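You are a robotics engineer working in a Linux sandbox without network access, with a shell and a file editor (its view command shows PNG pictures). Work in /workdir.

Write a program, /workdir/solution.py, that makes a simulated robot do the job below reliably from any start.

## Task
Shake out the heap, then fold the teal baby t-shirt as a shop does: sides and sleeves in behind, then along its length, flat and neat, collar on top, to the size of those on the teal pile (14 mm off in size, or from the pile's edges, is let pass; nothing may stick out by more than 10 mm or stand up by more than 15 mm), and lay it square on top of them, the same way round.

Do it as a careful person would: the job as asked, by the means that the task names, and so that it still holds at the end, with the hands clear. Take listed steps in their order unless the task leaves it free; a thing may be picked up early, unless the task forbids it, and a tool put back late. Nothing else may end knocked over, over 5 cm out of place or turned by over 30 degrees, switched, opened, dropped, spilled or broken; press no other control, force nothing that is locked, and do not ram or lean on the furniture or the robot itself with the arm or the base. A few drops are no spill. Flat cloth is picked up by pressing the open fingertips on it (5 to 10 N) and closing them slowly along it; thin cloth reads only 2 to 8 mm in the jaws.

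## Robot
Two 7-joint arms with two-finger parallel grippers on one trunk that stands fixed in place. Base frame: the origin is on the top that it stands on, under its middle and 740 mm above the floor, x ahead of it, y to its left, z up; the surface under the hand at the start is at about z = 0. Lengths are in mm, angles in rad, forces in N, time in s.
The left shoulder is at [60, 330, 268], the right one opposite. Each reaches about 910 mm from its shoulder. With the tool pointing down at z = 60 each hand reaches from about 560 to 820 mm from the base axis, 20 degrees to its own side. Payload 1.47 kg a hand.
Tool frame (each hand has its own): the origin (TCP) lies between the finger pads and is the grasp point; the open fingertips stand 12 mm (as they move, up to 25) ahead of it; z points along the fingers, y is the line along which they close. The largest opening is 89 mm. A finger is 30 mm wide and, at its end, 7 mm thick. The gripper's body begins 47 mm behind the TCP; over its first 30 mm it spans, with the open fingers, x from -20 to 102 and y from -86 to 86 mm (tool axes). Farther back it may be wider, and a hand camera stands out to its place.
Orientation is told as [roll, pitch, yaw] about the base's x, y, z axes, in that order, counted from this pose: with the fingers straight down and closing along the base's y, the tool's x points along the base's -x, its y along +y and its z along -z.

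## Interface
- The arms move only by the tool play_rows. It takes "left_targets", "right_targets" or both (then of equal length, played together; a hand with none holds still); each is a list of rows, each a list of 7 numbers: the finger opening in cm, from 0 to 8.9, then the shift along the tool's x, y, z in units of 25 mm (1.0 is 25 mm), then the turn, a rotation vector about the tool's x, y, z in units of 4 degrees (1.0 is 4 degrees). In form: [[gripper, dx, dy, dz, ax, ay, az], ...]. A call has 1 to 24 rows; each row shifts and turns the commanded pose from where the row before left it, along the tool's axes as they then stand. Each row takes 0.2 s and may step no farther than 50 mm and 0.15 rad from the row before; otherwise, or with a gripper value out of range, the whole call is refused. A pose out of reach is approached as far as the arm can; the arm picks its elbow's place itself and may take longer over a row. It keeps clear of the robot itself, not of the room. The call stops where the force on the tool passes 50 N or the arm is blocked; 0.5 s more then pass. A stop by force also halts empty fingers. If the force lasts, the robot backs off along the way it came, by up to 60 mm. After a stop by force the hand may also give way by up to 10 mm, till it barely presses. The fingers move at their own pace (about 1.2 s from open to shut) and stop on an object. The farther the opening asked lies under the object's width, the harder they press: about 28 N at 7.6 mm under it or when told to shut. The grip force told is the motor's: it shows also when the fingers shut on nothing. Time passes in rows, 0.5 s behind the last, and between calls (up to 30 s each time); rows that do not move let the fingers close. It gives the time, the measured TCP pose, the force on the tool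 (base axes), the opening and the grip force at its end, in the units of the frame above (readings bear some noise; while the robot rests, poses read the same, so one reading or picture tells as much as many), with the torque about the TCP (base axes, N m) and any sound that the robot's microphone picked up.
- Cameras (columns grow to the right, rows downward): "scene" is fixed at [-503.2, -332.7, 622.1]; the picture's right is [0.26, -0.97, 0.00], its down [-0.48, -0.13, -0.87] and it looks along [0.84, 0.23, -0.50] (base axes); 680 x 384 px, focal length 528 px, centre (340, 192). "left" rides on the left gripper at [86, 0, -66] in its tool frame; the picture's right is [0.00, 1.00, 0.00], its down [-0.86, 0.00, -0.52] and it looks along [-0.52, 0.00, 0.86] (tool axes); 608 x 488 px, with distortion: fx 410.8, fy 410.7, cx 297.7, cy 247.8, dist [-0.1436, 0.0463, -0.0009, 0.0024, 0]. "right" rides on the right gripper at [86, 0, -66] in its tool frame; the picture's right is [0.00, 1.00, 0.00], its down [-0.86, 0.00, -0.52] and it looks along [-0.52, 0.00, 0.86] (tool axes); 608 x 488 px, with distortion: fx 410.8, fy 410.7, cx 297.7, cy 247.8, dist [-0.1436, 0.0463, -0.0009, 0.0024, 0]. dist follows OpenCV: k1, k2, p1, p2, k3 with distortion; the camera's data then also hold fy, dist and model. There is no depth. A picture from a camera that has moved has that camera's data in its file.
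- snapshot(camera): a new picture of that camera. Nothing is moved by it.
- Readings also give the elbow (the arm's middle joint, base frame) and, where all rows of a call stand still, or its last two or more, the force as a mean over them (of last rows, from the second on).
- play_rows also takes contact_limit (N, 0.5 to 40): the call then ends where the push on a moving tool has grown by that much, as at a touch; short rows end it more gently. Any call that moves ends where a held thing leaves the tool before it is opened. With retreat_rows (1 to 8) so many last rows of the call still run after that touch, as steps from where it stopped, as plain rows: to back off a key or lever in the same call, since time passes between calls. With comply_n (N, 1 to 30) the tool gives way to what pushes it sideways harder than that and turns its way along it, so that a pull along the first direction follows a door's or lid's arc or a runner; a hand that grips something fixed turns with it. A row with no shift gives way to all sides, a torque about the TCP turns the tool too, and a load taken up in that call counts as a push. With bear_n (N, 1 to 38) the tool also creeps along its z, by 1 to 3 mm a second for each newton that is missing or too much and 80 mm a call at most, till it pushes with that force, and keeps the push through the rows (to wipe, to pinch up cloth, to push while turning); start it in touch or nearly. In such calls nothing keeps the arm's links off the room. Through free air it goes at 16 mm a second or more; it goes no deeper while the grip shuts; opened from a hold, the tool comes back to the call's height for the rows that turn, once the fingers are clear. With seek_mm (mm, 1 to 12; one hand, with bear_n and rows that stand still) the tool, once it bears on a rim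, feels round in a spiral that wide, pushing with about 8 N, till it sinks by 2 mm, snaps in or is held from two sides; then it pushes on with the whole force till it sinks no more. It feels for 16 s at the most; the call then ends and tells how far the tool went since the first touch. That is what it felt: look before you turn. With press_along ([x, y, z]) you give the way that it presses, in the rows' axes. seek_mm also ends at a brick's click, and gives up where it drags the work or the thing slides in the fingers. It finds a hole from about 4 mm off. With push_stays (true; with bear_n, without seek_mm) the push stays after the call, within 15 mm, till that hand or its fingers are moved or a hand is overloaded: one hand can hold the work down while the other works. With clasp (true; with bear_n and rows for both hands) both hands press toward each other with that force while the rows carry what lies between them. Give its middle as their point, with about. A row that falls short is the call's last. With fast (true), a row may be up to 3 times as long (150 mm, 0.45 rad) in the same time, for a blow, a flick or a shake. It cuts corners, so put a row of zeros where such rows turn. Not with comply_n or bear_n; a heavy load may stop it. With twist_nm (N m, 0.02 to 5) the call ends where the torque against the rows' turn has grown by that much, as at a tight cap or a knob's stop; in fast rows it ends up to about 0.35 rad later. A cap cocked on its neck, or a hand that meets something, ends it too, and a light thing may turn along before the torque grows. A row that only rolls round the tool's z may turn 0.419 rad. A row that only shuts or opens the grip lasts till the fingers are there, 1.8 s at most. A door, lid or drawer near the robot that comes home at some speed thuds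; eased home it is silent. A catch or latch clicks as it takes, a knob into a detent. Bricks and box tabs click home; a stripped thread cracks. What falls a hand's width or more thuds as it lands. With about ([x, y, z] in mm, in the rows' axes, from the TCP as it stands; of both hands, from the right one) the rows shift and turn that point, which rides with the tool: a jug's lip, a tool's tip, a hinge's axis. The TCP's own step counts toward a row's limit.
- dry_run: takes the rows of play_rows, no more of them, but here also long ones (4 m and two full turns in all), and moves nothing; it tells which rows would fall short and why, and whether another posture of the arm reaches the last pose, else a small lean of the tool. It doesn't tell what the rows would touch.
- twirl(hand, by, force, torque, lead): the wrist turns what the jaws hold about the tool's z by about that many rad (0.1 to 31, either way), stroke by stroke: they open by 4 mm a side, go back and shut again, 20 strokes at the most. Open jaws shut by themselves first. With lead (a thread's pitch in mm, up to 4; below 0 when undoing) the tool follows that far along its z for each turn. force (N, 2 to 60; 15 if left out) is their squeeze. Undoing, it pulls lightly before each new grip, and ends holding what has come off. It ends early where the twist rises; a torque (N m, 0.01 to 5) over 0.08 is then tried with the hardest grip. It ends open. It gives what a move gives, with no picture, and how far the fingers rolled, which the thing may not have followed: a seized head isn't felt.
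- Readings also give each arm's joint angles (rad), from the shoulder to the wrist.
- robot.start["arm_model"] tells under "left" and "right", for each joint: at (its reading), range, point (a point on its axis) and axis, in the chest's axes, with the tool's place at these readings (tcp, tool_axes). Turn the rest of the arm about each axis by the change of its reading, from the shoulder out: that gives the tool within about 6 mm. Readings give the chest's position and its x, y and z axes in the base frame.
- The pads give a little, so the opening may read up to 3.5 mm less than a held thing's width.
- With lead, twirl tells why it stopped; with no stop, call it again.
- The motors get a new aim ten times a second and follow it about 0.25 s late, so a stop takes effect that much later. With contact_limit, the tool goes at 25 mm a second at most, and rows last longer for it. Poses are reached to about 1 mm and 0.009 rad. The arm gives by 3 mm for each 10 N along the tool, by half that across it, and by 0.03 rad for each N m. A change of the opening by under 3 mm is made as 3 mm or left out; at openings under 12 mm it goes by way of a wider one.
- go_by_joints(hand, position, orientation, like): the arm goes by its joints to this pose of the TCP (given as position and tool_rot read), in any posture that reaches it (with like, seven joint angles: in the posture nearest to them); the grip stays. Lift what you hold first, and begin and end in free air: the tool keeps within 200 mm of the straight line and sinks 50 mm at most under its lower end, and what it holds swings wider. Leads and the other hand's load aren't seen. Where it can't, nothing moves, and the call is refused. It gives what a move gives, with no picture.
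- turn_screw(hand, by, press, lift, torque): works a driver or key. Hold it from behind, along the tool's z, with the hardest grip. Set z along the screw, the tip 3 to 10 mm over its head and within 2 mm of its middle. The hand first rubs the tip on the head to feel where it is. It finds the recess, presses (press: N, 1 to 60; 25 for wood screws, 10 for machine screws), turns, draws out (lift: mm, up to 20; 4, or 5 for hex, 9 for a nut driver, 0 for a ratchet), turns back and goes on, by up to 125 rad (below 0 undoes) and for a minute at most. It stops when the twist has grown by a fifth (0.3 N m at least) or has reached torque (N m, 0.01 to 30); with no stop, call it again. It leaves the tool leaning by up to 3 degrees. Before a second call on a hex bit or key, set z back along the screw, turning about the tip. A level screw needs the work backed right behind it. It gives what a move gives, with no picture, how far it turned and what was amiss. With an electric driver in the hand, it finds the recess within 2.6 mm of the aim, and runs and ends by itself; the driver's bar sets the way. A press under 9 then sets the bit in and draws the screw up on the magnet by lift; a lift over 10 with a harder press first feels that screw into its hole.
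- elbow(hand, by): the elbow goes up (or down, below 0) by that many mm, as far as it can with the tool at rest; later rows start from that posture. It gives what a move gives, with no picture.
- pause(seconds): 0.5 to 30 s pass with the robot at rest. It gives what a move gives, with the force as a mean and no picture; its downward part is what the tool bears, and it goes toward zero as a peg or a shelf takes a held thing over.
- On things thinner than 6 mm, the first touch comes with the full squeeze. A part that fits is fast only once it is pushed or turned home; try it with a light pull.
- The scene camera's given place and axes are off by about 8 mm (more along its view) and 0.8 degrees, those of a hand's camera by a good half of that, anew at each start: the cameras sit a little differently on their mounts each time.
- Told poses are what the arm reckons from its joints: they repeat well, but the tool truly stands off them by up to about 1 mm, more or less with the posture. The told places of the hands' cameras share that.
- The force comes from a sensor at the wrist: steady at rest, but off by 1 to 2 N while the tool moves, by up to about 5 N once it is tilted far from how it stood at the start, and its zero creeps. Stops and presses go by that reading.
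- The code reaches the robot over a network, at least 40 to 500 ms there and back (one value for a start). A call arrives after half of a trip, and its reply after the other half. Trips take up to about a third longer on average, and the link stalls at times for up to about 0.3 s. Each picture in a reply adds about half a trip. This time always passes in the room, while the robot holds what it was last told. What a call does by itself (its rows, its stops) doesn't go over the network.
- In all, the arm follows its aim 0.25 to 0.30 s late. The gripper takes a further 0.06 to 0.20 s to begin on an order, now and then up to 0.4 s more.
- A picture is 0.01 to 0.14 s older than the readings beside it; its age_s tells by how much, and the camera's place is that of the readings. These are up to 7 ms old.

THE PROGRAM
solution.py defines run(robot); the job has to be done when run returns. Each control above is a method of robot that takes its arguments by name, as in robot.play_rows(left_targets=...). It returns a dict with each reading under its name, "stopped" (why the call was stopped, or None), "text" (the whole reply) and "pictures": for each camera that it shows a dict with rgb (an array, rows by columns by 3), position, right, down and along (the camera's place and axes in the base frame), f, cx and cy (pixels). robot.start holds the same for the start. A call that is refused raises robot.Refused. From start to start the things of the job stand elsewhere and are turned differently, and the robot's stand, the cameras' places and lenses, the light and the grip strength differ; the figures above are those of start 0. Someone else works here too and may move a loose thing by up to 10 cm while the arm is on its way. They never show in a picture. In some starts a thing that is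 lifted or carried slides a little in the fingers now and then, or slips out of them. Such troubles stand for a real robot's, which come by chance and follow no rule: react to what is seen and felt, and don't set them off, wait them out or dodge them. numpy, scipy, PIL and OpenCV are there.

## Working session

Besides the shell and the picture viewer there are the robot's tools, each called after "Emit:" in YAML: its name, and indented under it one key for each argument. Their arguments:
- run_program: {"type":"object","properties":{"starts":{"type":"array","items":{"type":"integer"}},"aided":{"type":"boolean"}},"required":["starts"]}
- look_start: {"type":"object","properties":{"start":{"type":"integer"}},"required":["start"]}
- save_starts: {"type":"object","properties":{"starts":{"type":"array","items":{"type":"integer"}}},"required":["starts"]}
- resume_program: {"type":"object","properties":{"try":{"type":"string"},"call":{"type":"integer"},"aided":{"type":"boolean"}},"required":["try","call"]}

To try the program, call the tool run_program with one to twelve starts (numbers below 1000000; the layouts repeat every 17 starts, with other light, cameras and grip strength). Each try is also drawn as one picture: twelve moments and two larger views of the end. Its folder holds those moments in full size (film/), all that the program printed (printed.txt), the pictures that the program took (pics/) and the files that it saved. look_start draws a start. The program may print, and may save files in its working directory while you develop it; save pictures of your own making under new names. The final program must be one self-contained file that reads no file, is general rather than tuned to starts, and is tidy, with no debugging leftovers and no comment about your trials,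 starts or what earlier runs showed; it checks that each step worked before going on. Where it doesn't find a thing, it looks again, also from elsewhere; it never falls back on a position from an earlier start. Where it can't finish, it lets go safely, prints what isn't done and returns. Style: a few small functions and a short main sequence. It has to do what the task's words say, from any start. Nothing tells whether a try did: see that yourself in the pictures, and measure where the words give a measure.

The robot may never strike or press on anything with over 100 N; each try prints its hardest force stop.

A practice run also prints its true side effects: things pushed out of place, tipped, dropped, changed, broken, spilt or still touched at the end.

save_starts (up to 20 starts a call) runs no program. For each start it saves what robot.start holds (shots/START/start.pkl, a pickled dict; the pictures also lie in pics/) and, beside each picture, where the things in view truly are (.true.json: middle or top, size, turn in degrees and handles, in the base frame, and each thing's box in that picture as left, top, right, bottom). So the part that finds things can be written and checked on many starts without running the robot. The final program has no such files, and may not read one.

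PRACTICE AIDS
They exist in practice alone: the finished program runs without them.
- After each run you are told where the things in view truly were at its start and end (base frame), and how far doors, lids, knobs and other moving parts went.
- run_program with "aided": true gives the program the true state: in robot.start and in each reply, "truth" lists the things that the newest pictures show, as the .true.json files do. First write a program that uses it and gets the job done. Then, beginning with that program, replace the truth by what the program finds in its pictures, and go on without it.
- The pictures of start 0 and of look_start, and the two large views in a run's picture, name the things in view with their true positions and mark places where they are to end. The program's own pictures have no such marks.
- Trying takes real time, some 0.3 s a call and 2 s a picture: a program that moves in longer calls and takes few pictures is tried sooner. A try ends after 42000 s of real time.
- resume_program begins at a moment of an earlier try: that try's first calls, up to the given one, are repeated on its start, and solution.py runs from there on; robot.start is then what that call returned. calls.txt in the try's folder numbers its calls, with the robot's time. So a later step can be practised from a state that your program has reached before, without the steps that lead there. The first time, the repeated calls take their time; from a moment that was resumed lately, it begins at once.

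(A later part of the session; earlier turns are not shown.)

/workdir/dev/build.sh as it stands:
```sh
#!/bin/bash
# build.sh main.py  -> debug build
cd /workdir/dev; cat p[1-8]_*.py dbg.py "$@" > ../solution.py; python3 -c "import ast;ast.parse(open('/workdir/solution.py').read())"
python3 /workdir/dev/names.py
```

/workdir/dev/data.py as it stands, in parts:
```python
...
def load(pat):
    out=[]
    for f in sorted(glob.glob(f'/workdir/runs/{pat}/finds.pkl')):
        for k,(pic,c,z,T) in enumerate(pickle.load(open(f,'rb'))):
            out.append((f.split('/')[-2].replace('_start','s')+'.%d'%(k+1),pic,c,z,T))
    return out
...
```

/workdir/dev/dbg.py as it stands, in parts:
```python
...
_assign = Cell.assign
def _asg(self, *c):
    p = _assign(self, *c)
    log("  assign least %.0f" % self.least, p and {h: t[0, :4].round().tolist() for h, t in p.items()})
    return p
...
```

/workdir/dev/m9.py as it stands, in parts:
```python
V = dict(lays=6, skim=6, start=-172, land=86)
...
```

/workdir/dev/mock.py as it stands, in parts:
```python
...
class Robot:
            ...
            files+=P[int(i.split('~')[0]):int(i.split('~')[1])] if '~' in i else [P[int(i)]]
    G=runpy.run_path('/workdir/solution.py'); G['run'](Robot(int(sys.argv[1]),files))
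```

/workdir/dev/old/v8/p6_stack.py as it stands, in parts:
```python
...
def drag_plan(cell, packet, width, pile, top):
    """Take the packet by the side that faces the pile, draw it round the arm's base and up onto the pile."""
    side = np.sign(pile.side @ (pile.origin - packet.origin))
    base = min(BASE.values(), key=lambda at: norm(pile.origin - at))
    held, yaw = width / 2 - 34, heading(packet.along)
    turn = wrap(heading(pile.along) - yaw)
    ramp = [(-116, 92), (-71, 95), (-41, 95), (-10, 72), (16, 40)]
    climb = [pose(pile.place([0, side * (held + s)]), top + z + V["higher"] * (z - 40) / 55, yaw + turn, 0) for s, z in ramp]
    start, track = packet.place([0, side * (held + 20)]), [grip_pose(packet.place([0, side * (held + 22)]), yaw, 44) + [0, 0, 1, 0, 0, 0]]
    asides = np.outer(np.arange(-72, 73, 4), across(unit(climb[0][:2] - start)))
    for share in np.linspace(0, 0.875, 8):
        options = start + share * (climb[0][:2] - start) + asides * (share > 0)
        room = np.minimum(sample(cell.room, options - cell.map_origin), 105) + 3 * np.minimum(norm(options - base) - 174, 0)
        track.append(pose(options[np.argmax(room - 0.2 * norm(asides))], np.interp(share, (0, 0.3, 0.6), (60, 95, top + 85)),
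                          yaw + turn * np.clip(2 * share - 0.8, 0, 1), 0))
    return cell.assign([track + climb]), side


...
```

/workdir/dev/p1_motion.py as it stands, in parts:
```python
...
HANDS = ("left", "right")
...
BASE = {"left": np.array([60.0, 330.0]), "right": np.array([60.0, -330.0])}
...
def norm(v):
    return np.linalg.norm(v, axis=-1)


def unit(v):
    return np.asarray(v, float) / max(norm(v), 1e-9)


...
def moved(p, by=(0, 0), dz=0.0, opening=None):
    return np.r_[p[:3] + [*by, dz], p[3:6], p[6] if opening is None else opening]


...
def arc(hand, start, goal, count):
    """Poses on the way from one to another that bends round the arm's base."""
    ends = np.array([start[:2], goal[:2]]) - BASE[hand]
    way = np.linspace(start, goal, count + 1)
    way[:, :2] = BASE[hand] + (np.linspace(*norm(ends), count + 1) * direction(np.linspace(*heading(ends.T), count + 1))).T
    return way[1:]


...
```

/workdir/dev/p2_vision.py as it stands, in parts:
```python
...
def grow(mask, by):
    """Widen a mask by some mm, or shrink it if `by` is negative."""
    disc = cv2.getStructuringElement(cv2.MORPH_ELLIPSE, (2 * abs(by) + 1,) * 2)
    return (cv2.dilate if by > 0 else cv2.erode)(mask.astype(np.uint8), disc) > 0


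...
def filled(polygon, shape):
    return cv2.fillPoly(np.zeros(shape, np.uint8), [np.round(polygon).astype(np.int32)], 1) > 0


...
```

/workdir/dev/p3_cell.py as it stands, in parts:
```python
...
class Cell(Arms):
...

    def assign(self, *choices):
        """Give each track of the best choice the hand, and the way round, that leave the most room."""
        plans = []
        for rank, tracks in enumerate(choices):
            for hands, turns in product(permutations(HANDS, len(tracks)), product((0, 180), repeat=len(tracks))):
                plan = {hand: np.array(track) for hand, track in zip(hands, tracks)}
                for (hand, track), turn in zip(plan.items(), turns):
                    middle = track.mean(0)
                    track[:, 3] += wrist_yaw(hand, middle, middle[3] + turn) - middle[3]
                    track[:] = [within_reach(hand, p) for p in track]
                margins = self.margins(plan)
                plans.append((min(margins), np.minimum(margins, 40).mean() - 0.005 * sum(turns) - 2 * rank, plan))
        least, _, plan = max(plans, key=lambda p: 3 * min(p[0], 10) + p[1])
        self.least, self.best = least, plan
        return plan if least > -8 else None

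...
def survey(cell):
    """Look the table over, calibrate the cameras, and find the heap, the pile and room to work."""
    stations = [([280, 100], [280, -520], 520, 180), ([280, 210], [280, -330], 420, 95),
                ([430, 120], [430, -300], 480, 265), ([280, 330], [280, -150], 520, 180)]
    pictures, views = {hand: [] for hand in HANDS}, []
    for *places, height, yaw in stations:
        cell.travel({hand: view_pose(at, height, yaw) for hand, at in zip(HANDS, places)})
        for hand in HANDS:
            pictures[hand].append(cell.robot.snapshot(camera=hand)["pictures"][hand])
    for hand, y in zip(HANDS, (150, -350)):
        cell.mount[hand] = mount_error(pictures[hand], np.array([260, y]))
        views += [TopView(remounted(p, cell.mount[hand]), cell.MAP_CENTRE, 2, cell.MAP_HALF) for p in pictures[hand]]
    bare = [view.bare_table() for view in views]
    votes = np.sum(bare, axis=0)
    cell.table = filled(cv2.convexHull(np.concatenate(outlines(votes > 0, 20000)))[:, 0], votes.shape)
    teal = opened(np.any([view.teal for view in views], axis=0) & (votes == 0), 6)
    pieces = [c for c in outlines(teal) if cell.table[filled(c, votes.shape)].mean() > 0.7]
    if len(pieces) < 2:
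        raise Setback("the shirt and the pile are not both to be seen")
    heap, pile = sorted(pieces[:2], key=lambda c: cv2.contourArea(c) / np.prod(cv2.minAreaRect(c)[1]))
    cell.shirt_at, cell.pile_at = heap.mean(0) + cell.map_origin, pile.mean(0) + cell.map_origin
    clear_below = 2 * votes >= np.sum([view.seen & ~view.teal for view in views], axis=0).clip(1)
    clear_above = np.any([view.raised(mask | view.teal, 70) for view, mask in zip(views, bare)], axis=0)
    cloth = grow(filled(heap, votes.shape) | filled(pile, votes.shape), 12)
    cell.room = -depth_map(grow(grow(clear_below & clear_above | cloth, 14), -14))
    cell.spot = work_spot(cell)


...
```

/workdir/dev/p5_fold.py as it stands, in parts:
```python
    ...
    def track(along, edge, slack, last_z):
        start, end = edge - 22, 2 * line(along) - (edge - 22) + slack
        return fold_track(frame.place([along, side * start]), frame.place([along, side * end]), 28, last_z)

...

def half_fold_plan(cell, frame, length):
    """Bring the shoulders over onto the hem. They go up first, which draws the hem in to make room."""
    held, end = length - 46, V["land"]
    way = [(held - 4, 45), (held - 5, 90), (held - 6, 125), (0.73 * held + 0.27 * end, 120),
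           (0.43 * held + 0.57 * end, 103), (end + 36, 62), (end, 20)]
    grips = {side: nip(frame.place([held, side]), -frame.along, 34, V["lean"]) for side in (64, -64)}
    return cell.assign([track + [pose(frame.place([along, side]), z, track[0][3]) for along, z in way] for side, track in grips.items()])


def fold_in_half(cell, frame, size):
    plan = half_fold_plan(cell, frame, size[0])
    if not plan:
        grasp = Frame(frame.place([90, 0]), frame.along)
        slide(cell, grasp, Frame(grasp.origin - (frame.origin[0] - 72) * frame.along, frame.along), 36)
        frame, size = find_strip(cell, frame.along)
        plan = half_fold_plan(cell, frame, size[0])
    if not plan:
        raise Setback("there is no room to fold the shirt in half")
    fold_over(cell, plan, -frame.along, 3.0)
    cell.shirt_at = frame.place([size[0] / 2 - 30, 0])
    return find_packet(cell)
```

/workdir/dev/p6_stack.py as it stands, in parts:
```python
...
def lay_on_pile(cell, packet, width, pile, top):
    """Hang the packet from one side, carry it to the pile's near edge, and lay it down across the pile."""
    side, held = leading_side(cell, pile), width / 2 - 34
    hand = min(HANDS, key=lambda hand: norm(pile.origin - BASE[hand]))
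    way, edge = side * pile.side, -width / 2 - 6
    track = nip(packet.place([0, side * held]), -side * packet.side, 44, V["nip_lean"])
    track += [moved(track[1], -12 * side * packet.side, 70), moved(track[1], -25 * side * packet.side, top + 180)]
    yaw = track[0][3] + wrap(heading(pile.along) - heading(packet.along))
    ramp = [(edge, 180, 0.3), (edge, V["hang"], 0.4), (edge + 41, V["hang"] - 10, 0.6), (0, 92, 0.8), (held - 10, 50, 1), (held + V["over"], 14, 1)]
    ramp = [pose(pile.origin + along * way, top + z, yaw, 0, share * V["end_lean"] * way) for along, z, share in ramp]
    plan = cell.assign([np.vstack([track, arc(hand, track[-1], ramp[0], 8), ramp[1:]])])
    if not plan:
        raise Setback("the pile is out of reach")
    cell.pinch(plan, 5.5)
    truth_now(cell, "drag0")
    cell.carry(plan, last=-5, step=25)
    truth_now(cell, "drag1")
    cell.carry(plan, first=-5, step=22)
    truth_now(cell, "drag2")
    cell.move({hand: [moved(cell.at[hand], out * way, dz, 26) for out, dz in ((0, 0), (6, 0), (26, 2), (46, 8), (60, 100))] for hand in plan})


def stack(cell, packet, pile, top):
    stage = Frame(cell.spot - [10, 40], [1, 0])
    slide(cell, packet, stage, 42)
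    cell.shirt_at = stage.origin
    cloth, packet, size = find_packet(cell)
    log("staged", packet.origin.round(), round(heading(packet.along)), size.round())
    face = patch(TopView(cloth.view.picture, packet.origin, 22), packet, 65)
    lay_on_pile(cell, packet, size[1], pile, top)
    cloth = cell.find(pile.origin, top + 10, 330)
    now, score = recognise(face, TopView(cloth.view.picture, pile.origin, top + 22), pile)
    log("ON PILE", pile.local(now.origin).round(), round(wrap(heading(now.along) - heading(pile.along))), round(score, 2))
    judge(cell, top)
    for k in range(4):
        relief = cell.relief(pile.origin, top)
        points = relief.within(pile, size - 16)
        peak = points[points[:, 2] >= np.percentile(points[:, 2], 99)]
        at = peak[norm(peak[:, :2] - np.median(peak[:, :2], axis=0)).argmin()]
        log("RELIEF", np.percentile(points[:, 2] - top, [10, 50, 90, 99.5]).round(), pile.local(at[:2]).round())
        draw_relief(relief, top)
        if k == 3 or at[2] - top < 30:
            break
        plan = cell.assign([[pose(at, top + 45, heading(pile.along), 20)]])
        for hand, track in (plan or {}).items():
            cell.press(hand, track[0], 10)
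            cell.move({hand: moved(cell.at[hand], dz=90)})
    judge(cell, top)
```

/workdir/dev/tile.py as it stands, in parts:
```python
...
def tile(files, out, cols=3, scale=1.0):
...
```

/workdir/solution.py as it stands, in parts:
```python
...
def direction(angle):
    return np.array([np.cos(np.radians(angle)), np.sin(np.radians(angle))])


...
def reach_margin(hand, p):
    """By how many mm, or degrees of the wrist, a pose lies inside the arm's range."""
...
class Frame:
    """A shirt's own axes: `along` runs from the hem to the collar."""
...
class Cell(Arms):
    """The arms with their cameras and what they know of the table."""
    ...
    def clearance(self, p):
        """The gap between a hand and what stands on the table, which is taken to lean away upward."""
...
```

```bash
cd /workdir; python3 - <<'EOF'
s=open('/workdir/dev/p3_cell.py').read()
a="""                plans.append((min(margins), np.minimum(margins, 40).mean() - 0.005 * sum(turns) - 2 * rank, plan))"""
b="""                stretch = sum(norm(track[0, :2] - BASE[hand]) for hand, track in plan.items())
                plans.append((min(margins), np.minimum(margins, 40).mean() - 0.005 * sum(turns) - 0.01 * stretch - 2 * rank, plan))"""
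assert a in s
open('/workdir/dev/p3_cell.py','w').write(s.replace(a,b))
s=open('/workdir/dev/mock.py').read()
s=s.replace("G['run'](Robot(","g=G['run'].__globals__; fs=g['fold_sides']\n    if os.environ.get('SIDE'): g['fold_sides']=lambda c,cl,f,w,side: fs(c,cl,f,w,1)\n    G['run'](Robot(")
open('/workdir/dev/mock.py','w').write(s)
EOF
dev/build.sh m9.py; ls runs/031_start4/pics/*.png | grep -v 000_ | cat -n | sed 's/runs.*pics.//' | tr '\n' ' '; SIDE=1 python3 dev/mock.py 4 031_start4:0~20,24,24,27,28,24,24,27,28; grep -v "  mv\|truth" tmp/mock/log.txt | cut -c1-200 | tail -32
```

```text
     1	004_left.png      2	005_right.png      3	009_left.png      4	010_right.png      5	014_left.png      6	016_right.png      7	020_left.png      8	021_right.png      9	025_right.png     10	029_right.png     11	034_right.png     12	039_right.png     13	044_right.png     14	062_left.png     15	079_left.png     16	093_left.png     17	095_left.png     18	107_left.png     19	119_left.png     20	133_left.png     21	148_left.png     22	155_scene.png     23	158_scene.png     24	160_scene.png     25	162_scene.png     26	167_right.png     27	179_right.png     28	183_right.png     29	196_right.png     30	200_right.png     31	204_right.png     32	208_right.png     33	219_right.png     34	223_right.png     35	234_right.png     36	239_right.png     37	243_right.png 4 {'lays': 6, 'skim': 6, 'start': -172, 'land': 86, 'shoulder': 76, 'end': 321, 'lean': 9, 'nip_lean': 14, 'hang': 128, 'end_lean': 20, 'over': 10}
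survey [ 125.16782007 -103.9532872 ] [ 214.20725389 -594.95336788] [254.   0.]
find 1 [ 215. -592.] 24623 whole up hem None misfit 56.7
find 2 [ 215. -592.] 26479 whole up hem None misfit 48.7
pile [ 216. -592.] -21 [177. 163.] 38.5
find 3 [ 125. -104.] 21142 whole up hem None misfit 56.6
sleeves [89. 94.] 57 127 0 hem [ 131. -170.] 93
  assign least 18 {'right': [201.0, -149.0, 0.0, 123.0]}
WAY tip
find 4 [267. -18.] 36793 whole up hem None misfit 33.6
sleeves [150. 240.] 34 112 0 hem [204. -30.] -2
  assign least 20 {'right': [315.0, -170.0, 0.0, 280.0], 'left': [249.0, 197.0, 0.0, 100.0]}
WAY tips
find 5 [205.  -2.] 69113 whole  hem None misfit 6.3
sleeves [207. 192.] 6 73 240 hem [75. -2.] 1
WAY collar
  assign least 17 {'left': [240.0, 76.0, 6.0, 271.0], 'right': [242.0, -76.0, 6.0, 91.0]}
find 6 [254.  -2.] 95239 whole  hem None misfit 4.7
sleeves [206. 205.] 5 6 339 hem [82. -3.] 1
FLAT
  assign least 10 {'left': [335.0, 193.0, 0.0, 181.0], 'right': [141.0, 120.0, 0.0, 181.0]}
find 7 [252. -29.] 77460 whole  hem None misfit 19.1
edges [[-125, 90], [-128, 92], [-128, 93], [-127, 92], [-127, 90], [-178, 90], [-205, 90], [-159, 91]]
  assign least 17 {'right': [336.0, -192.0, 0.0, 182.0], 'left': [145.0, -126.0, 0.0, 182.0]}
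find 8 [250.  -2.] 54898 whole  hem None misfit 47.8
strip [344. 162.] [84. -8.] [[-84, 80], [-85, 83], [-84, 84], [-83, 84], [-81, 81], [-81, 80], [-81, 80], [-81, 80]]
  assign least -4 {'left': [396.0, 68.0, 4.0, 272.0], 'right': [401.0, -60.0, 4.0, 92.0]}
find 9 [200.   1.] 27405 whole up hem None misfit 46.9
packet [169. 167.]
  assign least 33 {'right': [202.0, 2.0, 42.0, 92.0]}Traceback (most recent call last):
  File "/workdir/dev/mock.py", line 42, in <module>
    G['run'](Robot(int(sys.argv[1]),files))
    ~~~~~~~~^^^^^^^^^^^^^^^^^^^^^^^^^^^^^^^
  File "/workdir/solution.py", line 1154, in run
    stack(cell, packet, pile, top)
    ~~~~~^^^^^^^^^^^^^^^^^^^^^^^^^
  File "/workdir/solution.py", line 983, in stack
    cloth, packet, size = find_packet(cell)
                          ~~~~~~~~~~~^^^^^^
  File "/workdir/solution.py", line 914, in find_packet
    cloth = cell.find_shirt(z=12, height=330)
  File "/workdir/solution.py", line 581, in find_shirt
    cloth = self.find(self.shirt_at, z, height)
  File "/workdir/solution.py", line 1061, in _found
    c = _find(self, near, z, height)
  File "/workdir/solution.py", line 574, in find
    for cloth in self.pieces(picture, near, z)[:1]:
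                 ~~~~~~~~~~~^^^^^^^^^^^^^^^^^^
  File "/workdir/solution.py", line 558, in pieces
    view = TopView(picture, near, z, (330, 400))
  File "/workdir/solution.py", line 259, in __init__
    u, v = project(picture, np.dstack([x, y, np.full(x.shape, z)]))
           ~~~~~~~^^^^^^^^^^^^^^^^^^^^^^^^^^^^^^^^^^^^^^^^^^^^^^^^^
  File "/workdir/solution.py", line 234, in project
    k1, k2, p1, p2, _ = picture["dist"]
                        ~~~~~~~^^^^^^^^
KeyError: 'dist'
```

```bash
cd /workdir; python3 - <<'EOF'
import sys
def ed(f,*pairs):
    s=open('/workdir/dev/'+f).read()
    for a,b in pairs:
        assert s.count(a)==1,(f,s.count(a),a)
        s=s.replace(a,b)
    open('/workdir/dev/'+f,'w').write(s)
ed('p3_cell.py',("def assign(self, *choices):","def assign(self, *choices, need=-8):"),("return plan if least > -8 else None","return plan if least > need else None"))
ed('dbg.py',("def _asg(self, *c):\n    p = _assign(self, *c)","def _asg(self, *c, **k):\n    p = _assign(self, *c, **k)"))
ed('p5_fold.py',("def half_fold_plan(cell, frame, length):","def half_fold_plan(cell, frame, length, need):"),
 ("for side, track in grips.items()])","for side, track in grips.items()], need=need)"),
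 ("""    plan = half_fold_plan(cell, frame, size[0])
    if not plan:
        grasp""","""    plan = half_fold_plan(cell, frame, size[0], 1)
    if not plan:
        grasp"""),
 ("(frame.origin[0] - 72) * frame.along","(frame.origin[0] - cell.spot[0] + 186) * frame.along"),
 ("        plan = half_fold_plan(cell, frame, size[0])\n","        plan = half_fold_plan(cell, frame, size[0], -8)\n"))
ed('m9.py',("land=86","land=80"))
EOF
dev/build.sh m9.py;  SIDE=1 python3 dev/mock.py 4 031_start4:0~19,18,19,20,25,25,28,29,30,31,32,33,34,35,25; grep -v "  mv\|truth" tmp/mock/log.txt | cut -c1-200 | tail -26; grep -A12 "^staged" tmp/mock/log.txt | cut -c1-200
```

```text
t 318.0000000000006 real 36
strip [344. 162.] [84. -8.] [[-84, 80], [-85, 83], [-84, 84], [-83, 84], [-81, 81], [-81, 80], [-81, 80], [-81, 80]]
  assign least -4 None
  assign least 25 {'right': [174.0, -5.0, 36.0, 182.0]}
find 9 [250.  -2.] 54888 whole  hem None misfit 47.3
strip [343. 162.] [84. -8.] [[-84, 80], [-85, 82], [-85, 84], [-83, 83], [-81, 81], [-80, 81], [-81, 81], [-81, 81]]
  assign least -5 {'left': [396.0, 67.0, 4.0, 272.0], 'right': [401.0, -61.0, 4.0, 92.0]}
find 10 [200.   1.] 27405 whole up hem None misfit 46.9
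packet [169. 167.]
  assign least 33 {'right': [202.0, 2.0, 42.0, 92.0]}
find 11 [242. -41.] 28732 whole up hem None misfit 46.7
staged [242. -42.] -11 [176. 169.]
  assign least -6 {'right': [227.0, -113.0, 7.0, 169.0]}
T   piles []
T   piles []
T   piles []
find 12 [ 212. -591.] 28438 whole up hem None misfit 44.9
ON PILE [ -3. -19.] 3 0.41
JUDGE nothing
RELIEF [ 4. 16. 36. 51.] [  1. -24.]
  assign least 39 {'right': [208.0, -615.0, 84.0, -21.0]}
RELIEF [ 9. 21. 30. 38.] [-27. -62.]
  assign least 39 {'right': [169.0, -641.0, 84.0, -21.0]}
RELIEF [10. 21. 27. 33.] [-58.  56.]
  assign least 38 {'right': [182.0, -519.0, 84.0, -21.0]}
RELIEF [10. 21. 27. 30.] [-21. -61.]
JUDGE nothing
staged [242. -42.] -11 [176. 169.]
  assign least -6 {'right': [227.0, -113.0, 7.0, 169.0]}
  mv t=215.8 real=22 l cmd[190, -40, 415, 180, -20, 0, 89] got[186, -40, 427] yaw180 w89.0 F[0, 0, 0] r cmd[260, -460, 328, 180, 0, 0, 89] got[260, -460, 340] yaw180 w89.0 F[0, 0, 0] 
  mv swing left [260, 460, 415, 180, 0, 0, 89] dt2.0 J[0.8, 0.1, 0.1, 1.8, -0.0, 1.3, -2.3] 
  mv swing right [227, -113, 245, 169, 1, -15, 44] dt2.0 J[-0.9, -0.4, 0.3, 2.1, 0.1, 1.5, 2.4] 
  mv t=220.9 real=22 l cmd[260, 460, 328, 180, 0, 0, 89] got[260, 460, 340] yaw180 w89.0 F[0, 0, 0] r cmd[227, -113, 112, 169, 1, -15, 44] got[228, -119, 136] yaw169 w44.0 F[0, 0, 0] 
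  mv t=224.8 real=22 r cmd[232, -91, 1, 169, -3, -14, 0] got[231, -97, 25] yaw169 w4.0 F[0, 0, 0] 
  mv t=227.5 real=22 r cmd[232, -91, 0, 169, -3, -14, 0] got[231, -97, 24] yaw169 w4.0 F[0, 0, 0] 
  mv t=230.2 real=22 r cmd[232, -91, -1, 169, -3, -14, 0] got[231, -97, 23] yaw169 w4.0 F[0, 0, 0] 
T   piles []
  mv t=238.2 real=22 r cmd[248, -508, 218, 159, -2, -6, 0] got[247, -510, 243] yaw159 w4.0 F[0, 0, 0] 
T   piles []
  mv t=241.5 real=22 r cmd[194, -649, 52, 159, -7, -19, 0] got[191, -657, 75] yaw159 w4.0 F[0, 0, 0] 
```

```bash
cd /workdir; sed -i 's/stage = Frame(cell.spot - \[10, 40\], \[1, 0\])/stage = Frame(cell.spot - [15, 0], [1, 0])/' dev/p6_stack.py; dev/build.sh m9.py; cat > tmp/chk.py <<'EOF'
import runpy,pickle,numpy as np,os,glob
os.chdir('/workdir/tmp/mock')
G=runpy.run_path('/workdir/solution.py')
g=G['run'].__globals__; globals().update(G)
V.update(nip_lean=14,hang=128,end_lean=38,over=10)
class Stop(Exception): pass
for s in [0,1,3,4,5,6,7,8,9,10,11,12]:
  for el in (20,38):
    V['end_lean']=el
    d=pickle.load(open(f'/workdir/runs/031_start{s}/cell.pkl','rb'))
    class R: start=pickle.load(open(f'/workdir/shots/{s}/start.pkl','rb'))
    import json
    t=[x for x in json.load(open(f'/workdir/shots/{s}/pics/000_right.true.json')) if x['name'].startswith('folded') and x['centre'][2]>20][0] if 0 else None
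    j=json.load(open(f'/workdir/shots/{s}/pics/000_right.true.json')); j=j['things'] if isinstance(j,dict) else j
    t=[x for x in j if x['name'].startswith('folded') and x['centre'][2]>20][0]
    c=Cell(R); c.room=d['room'].astype(float); c.spot=d['spot']; c.pile_at=d['pile_at']
    def stop(plan,least): raise Stop
    c.pinch=stop
    try: lay_on_pile(c,Frame(c.spot-[15,0],[1,0]),166,Frame(t['centre'][:2],direction(t['yaw']+90)),40)
    except (Stop,Setback) as e: pass
    h,tr=next(iter(c.best.items()))
    print(s,el,h,round(c.least),tr[0,3].round(),[round(reach_margin(h,p)) for p in tr],min(round(c.clearance(p)) for p in tr))
EOF
python3 tmp/chk.py
```

```text
0 20 right -24 180.0 [54, 70, 90, 145, 178, 178, 178, 177, 174, 170, 165, 143, 124, 147, 176, 206, 216] -24
0 38 right -24 180.0 [54, 70, 90, 145, 175, 174, 174, 173, 172, 171, 168, 143, 136, 170, 215, 242, 226] -24
1 20 right 7 180.0 [54, 70, 90, 145, 171, 165, 159, 151, 142, 131, 112, 61, 62, 92, 129, 164, 170] 7
1 38 right 3 180.0 [54, 70, 90, 145, 170, 165, 160, 154, 147, 138, 112, 68, 78, 121, 172, 171, 170] 3
3 20 right 7 180.0 [54, 70, 90, 145, 171, 166, 160, 153, 145, 136, 127, 107, 75, 90, 111, 136, 145] 7
3 38 right 3 180.0 [54, 70, 90, 145, 169, 162, 155, 149, 142, 135, 128, 89, 82, 108, 147, 192, 208] 3
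4 20 right -3 180.0 [53, 69, 89, 143, 178, 179, 180, 179, 177, 174, 166, 134, 129, 148, 174, 201, 210] -3
4 38 right 2 180.0 [53, 69, 89, 143, 175, 175, 175, 175, 174, 173, 161, 136, 139, 169, 210, 250, 235] 2
5 20 right 6 180.0 [54, 70, 90, 145, 174, 170, 166, 160, 154, 146, 138, 109, 88, 99, 116, 136, 144] 6
5 38 right 3 180.0 [54, 70, 90, 145, 171, 166, 160, 155, 149, 143, 137, 95, 93, 113, 147, 189, 204] 3
6 20 right 7 180.0 [54, 70, 90, 145, 169, 161, 152, 144, 135, 126, 116, 107, 62, 72, 89, 110, 119] 7
6 38 right 3 180.0 [54, 70, 90, 145, 167, 157, 148, 140, 132, 124, 116, 109, 66, 87, 122, 166, 182] 3
7 20 right 7 180.0 [53, 69, 89, 143, 168, 160, 151, 142, 133, 123, 114, 105, 58, 65, 79, 99, 106] 7
7 38 right 3 180.0 [53, 69, 89, 143, 166, 155, 146, 137, 129, 121, 113, 96, 61, 78, 111, 153, 169] 3
8 20 right 7 180.0 [53, 69, 89, 143, 169, 162, 154, 146, 137, 126, 114, 84, 59, 85, 118, 153, 165] 7
8 38 right 3 180.0 [53, 69, 89, 143, 168, 161, 155, 148, 141, 132, 121, 82, 72, 112, 164, 179, 178] 3
9 20 right 1 180.0 [54, 70, 90, 145, 178, 179, 179, 177, 173, 167, 139, 100, 114, 153, 173, 172, 171] 1
9 38 right -2 180.0 [54, 70, 90, 145, 177, 178, 180, 181, 180, 176, 149, 119, 136, 175, 173, 172, 171] -2
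10 20 right 7 180.0 [54, 70, 90, 145, 171, 165, 159, 152, 143, 134, 125, 97, 73, 94, 123, 153, 163] 7
10 38 right 3 180.0 [54, 70, 90, 145, 169, 162, 156, 149, 143, 136, 129, 85, 83, 117, 164, 213, 218] 3
11 20 right -8 180.0 [54, 70, 90, 145, 178, 179, 179, 178, 176, 172, 165, 133, 127, 151, 182, 212, 223] -8
11 38 right -3 180.0 [54, 70, 90, 145, 176, 175, 175, 175, 174, 173, 162, 137, 139, 175, 222, 235, 219] -3
12 20 right 7 180.0 [54, 70, 90, 145, 174, 170, 166, 161, 155, 148, 139, 101, 91, 115, 145, 176, 187] 7
12 38 right 3 180.0 [54, 70, 90, 145, 172, 167, 163, 159, 155, 149, 136, 98, 103, 139, 187, 229, 225] 3
```

```bash
cd /workdir; python3 - <<'EOF'
import pickle,numpy as np,cv2,sys
sys.path.insert(0,'dev'); from tile import tile
ims=[]
for s in (0,11,9,4):
    d=pickle.load(open(f'runs/031_start{s}/cell.pkl','rb'))
    r=d['room'].astype(float); im=cv2.applyColorMap(np.clip(r*2+60,0,255).astype(np.uint8),cv2.COLORMAP_JET); im[r<0]=40
    im=im.transpose(1,0,2)[::-1,::-1].copy()
    for y in range(-800,601,200): cv2.putText(im,str(y),(int(1439-(y+820)),20),0,0.7,(255,255,255),2)
    ims.append(cv2.resize(im,None,fx=0.5,fy=0.5))
tile(ims,'tmp/t.png',2,1)
EOF
```

```text
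(no output)
```

View /workdir/tmp/t.png

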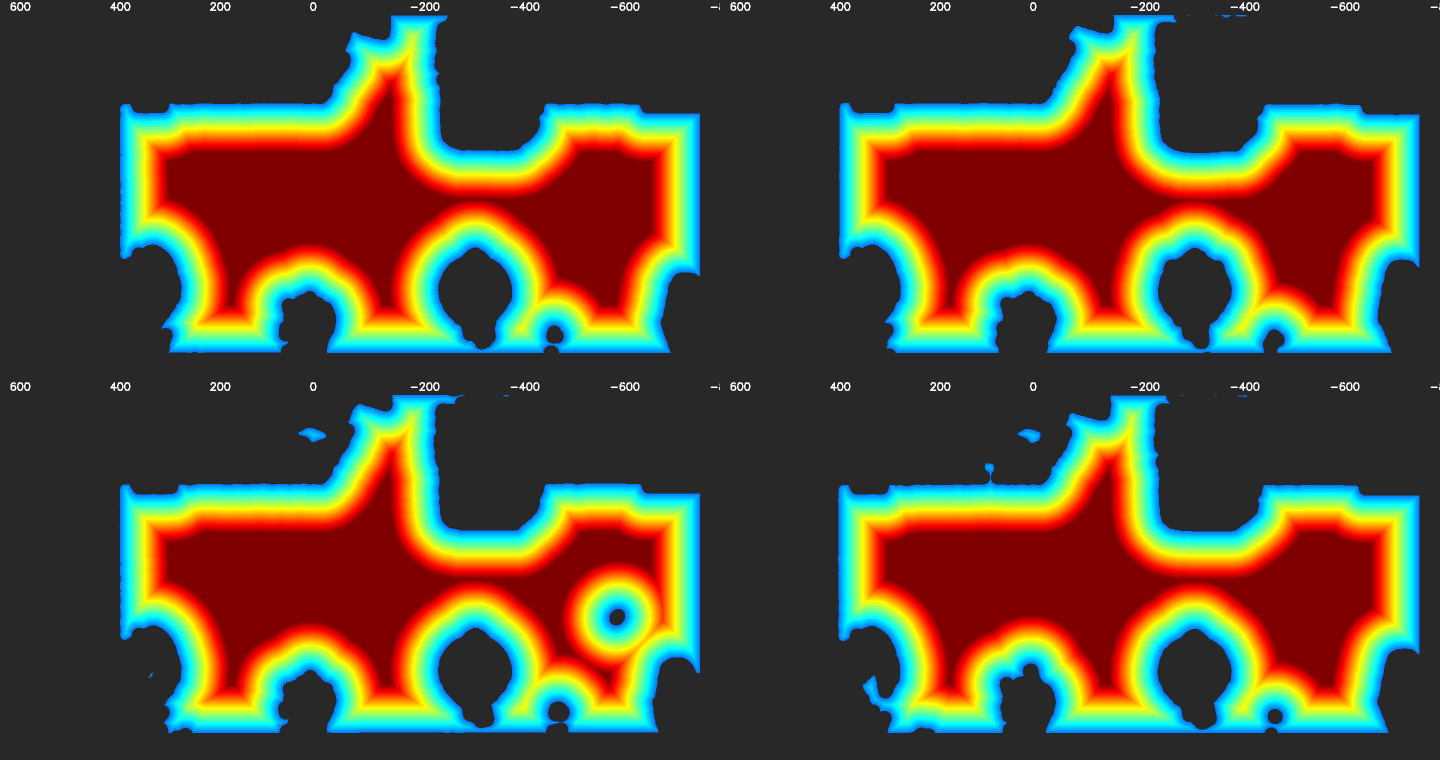

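```bash
cd /workdir; cat > dev/ed.py <<'EOF'
def ed(f,*pairs):
    s=open('/workdir/dev/'+f).read()
    for a,b in pairs:
        if isinstance(a,tuple):
            i=s.index(a[0]); j=s.index(a[1],i) if a[1] else len(s); s=s[:i]+b+s[j:]
        else:
            assert s.count(a)==1,(f,s.count(a),a)
            s=s.replace(a,b)
    open('/workdir/dev/'+f,'w').write(s)
EOF
python3 - <<'EOF'
import sys; sys.path.insert(0,'/workdir/dev'); from ed import ed
ed('p3_cell.py',("cloth = grow(filled(heap, votes.shape) | filled(pile, votes.shape), 12)","cloth = grow(filled(heap, votes.shape) | filled(cv2.convexHull(pile)[:, 0], votes.shape), 12)"))
ed('p6_stack.py',("""    plan = cell.assign([np.vstack([track, arc(hand, track[-1], ramp[0], 8), ramp[1:]])])
""","""    flight = [moved(p, unit(p[:2] - base) * max(0, 195 - norm(p[:2] - base))) for p in np.linspace(track[-1], ramp[0], 7)[1:-1]]
    plan = cell.assign([track + flight + ramp])
"""),("    hand = min(HANDS, key=lambda hand: norm(pile.origin - BASE[hand]))\n","    base = min(BASE.values(), key=lambda at: norm(pile.origin - at))\n"))
EOF
dev/build.sh m9.py; python3 tmp/chk.py | cut -c1-30 | tr '\n' ';'; SIDE=1 python3 dev/mock.py 4 031_start4:0~19,18,19,20,25,25,28,29,30,31,32,33,34,35,25
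```

```text
0 20 right 7 180.0 [54, 70, 90;0 38 right 3 180.0 [54, 70, 90;1 20 right 7 180.0 [54, 70, 90;1 38 right 3 180.0 [54, 70, 90;3 20 right 7 180.0 [54, 70, 90;3 38 right 3 180.0 [54, 70, 90;4 20 right 7 180.0 [53, 69, 89;4 38 right 3 180.0 [53, 69, 89;5 20 right 7 180.0 [54, 70, 90;5 38 right 3 180.0 [54, 70, 90;6 20 right 7 180.0 [54, 70, 90;6 38 right 3 180.0 [54, 70, 90;7 20 right 7 180.0 [53, 69, 89;7 38 right 3 180.0 [53, 69, 89;8 20 right 7 180.0 [53, 69, 89;8 38 right 3 180.0 [53, 69, 89;9 20 right 7 180.0 [54, 70, 90;9 38 right 3 180.0 [54, 70, 90;10 20 right 7 180.0 [54, 70, 9;10 38 right 3 180.0 [54, 70, 9;11 20 right 7 180.0 [54, 70, 9;11 38 right 3 180.0 [54, 70, 9;12 20 right 7 180.0 [54, 70, 9;12 38 right 3 180.0 [54, 70, 9;t 309.90000000000055 real 29
```

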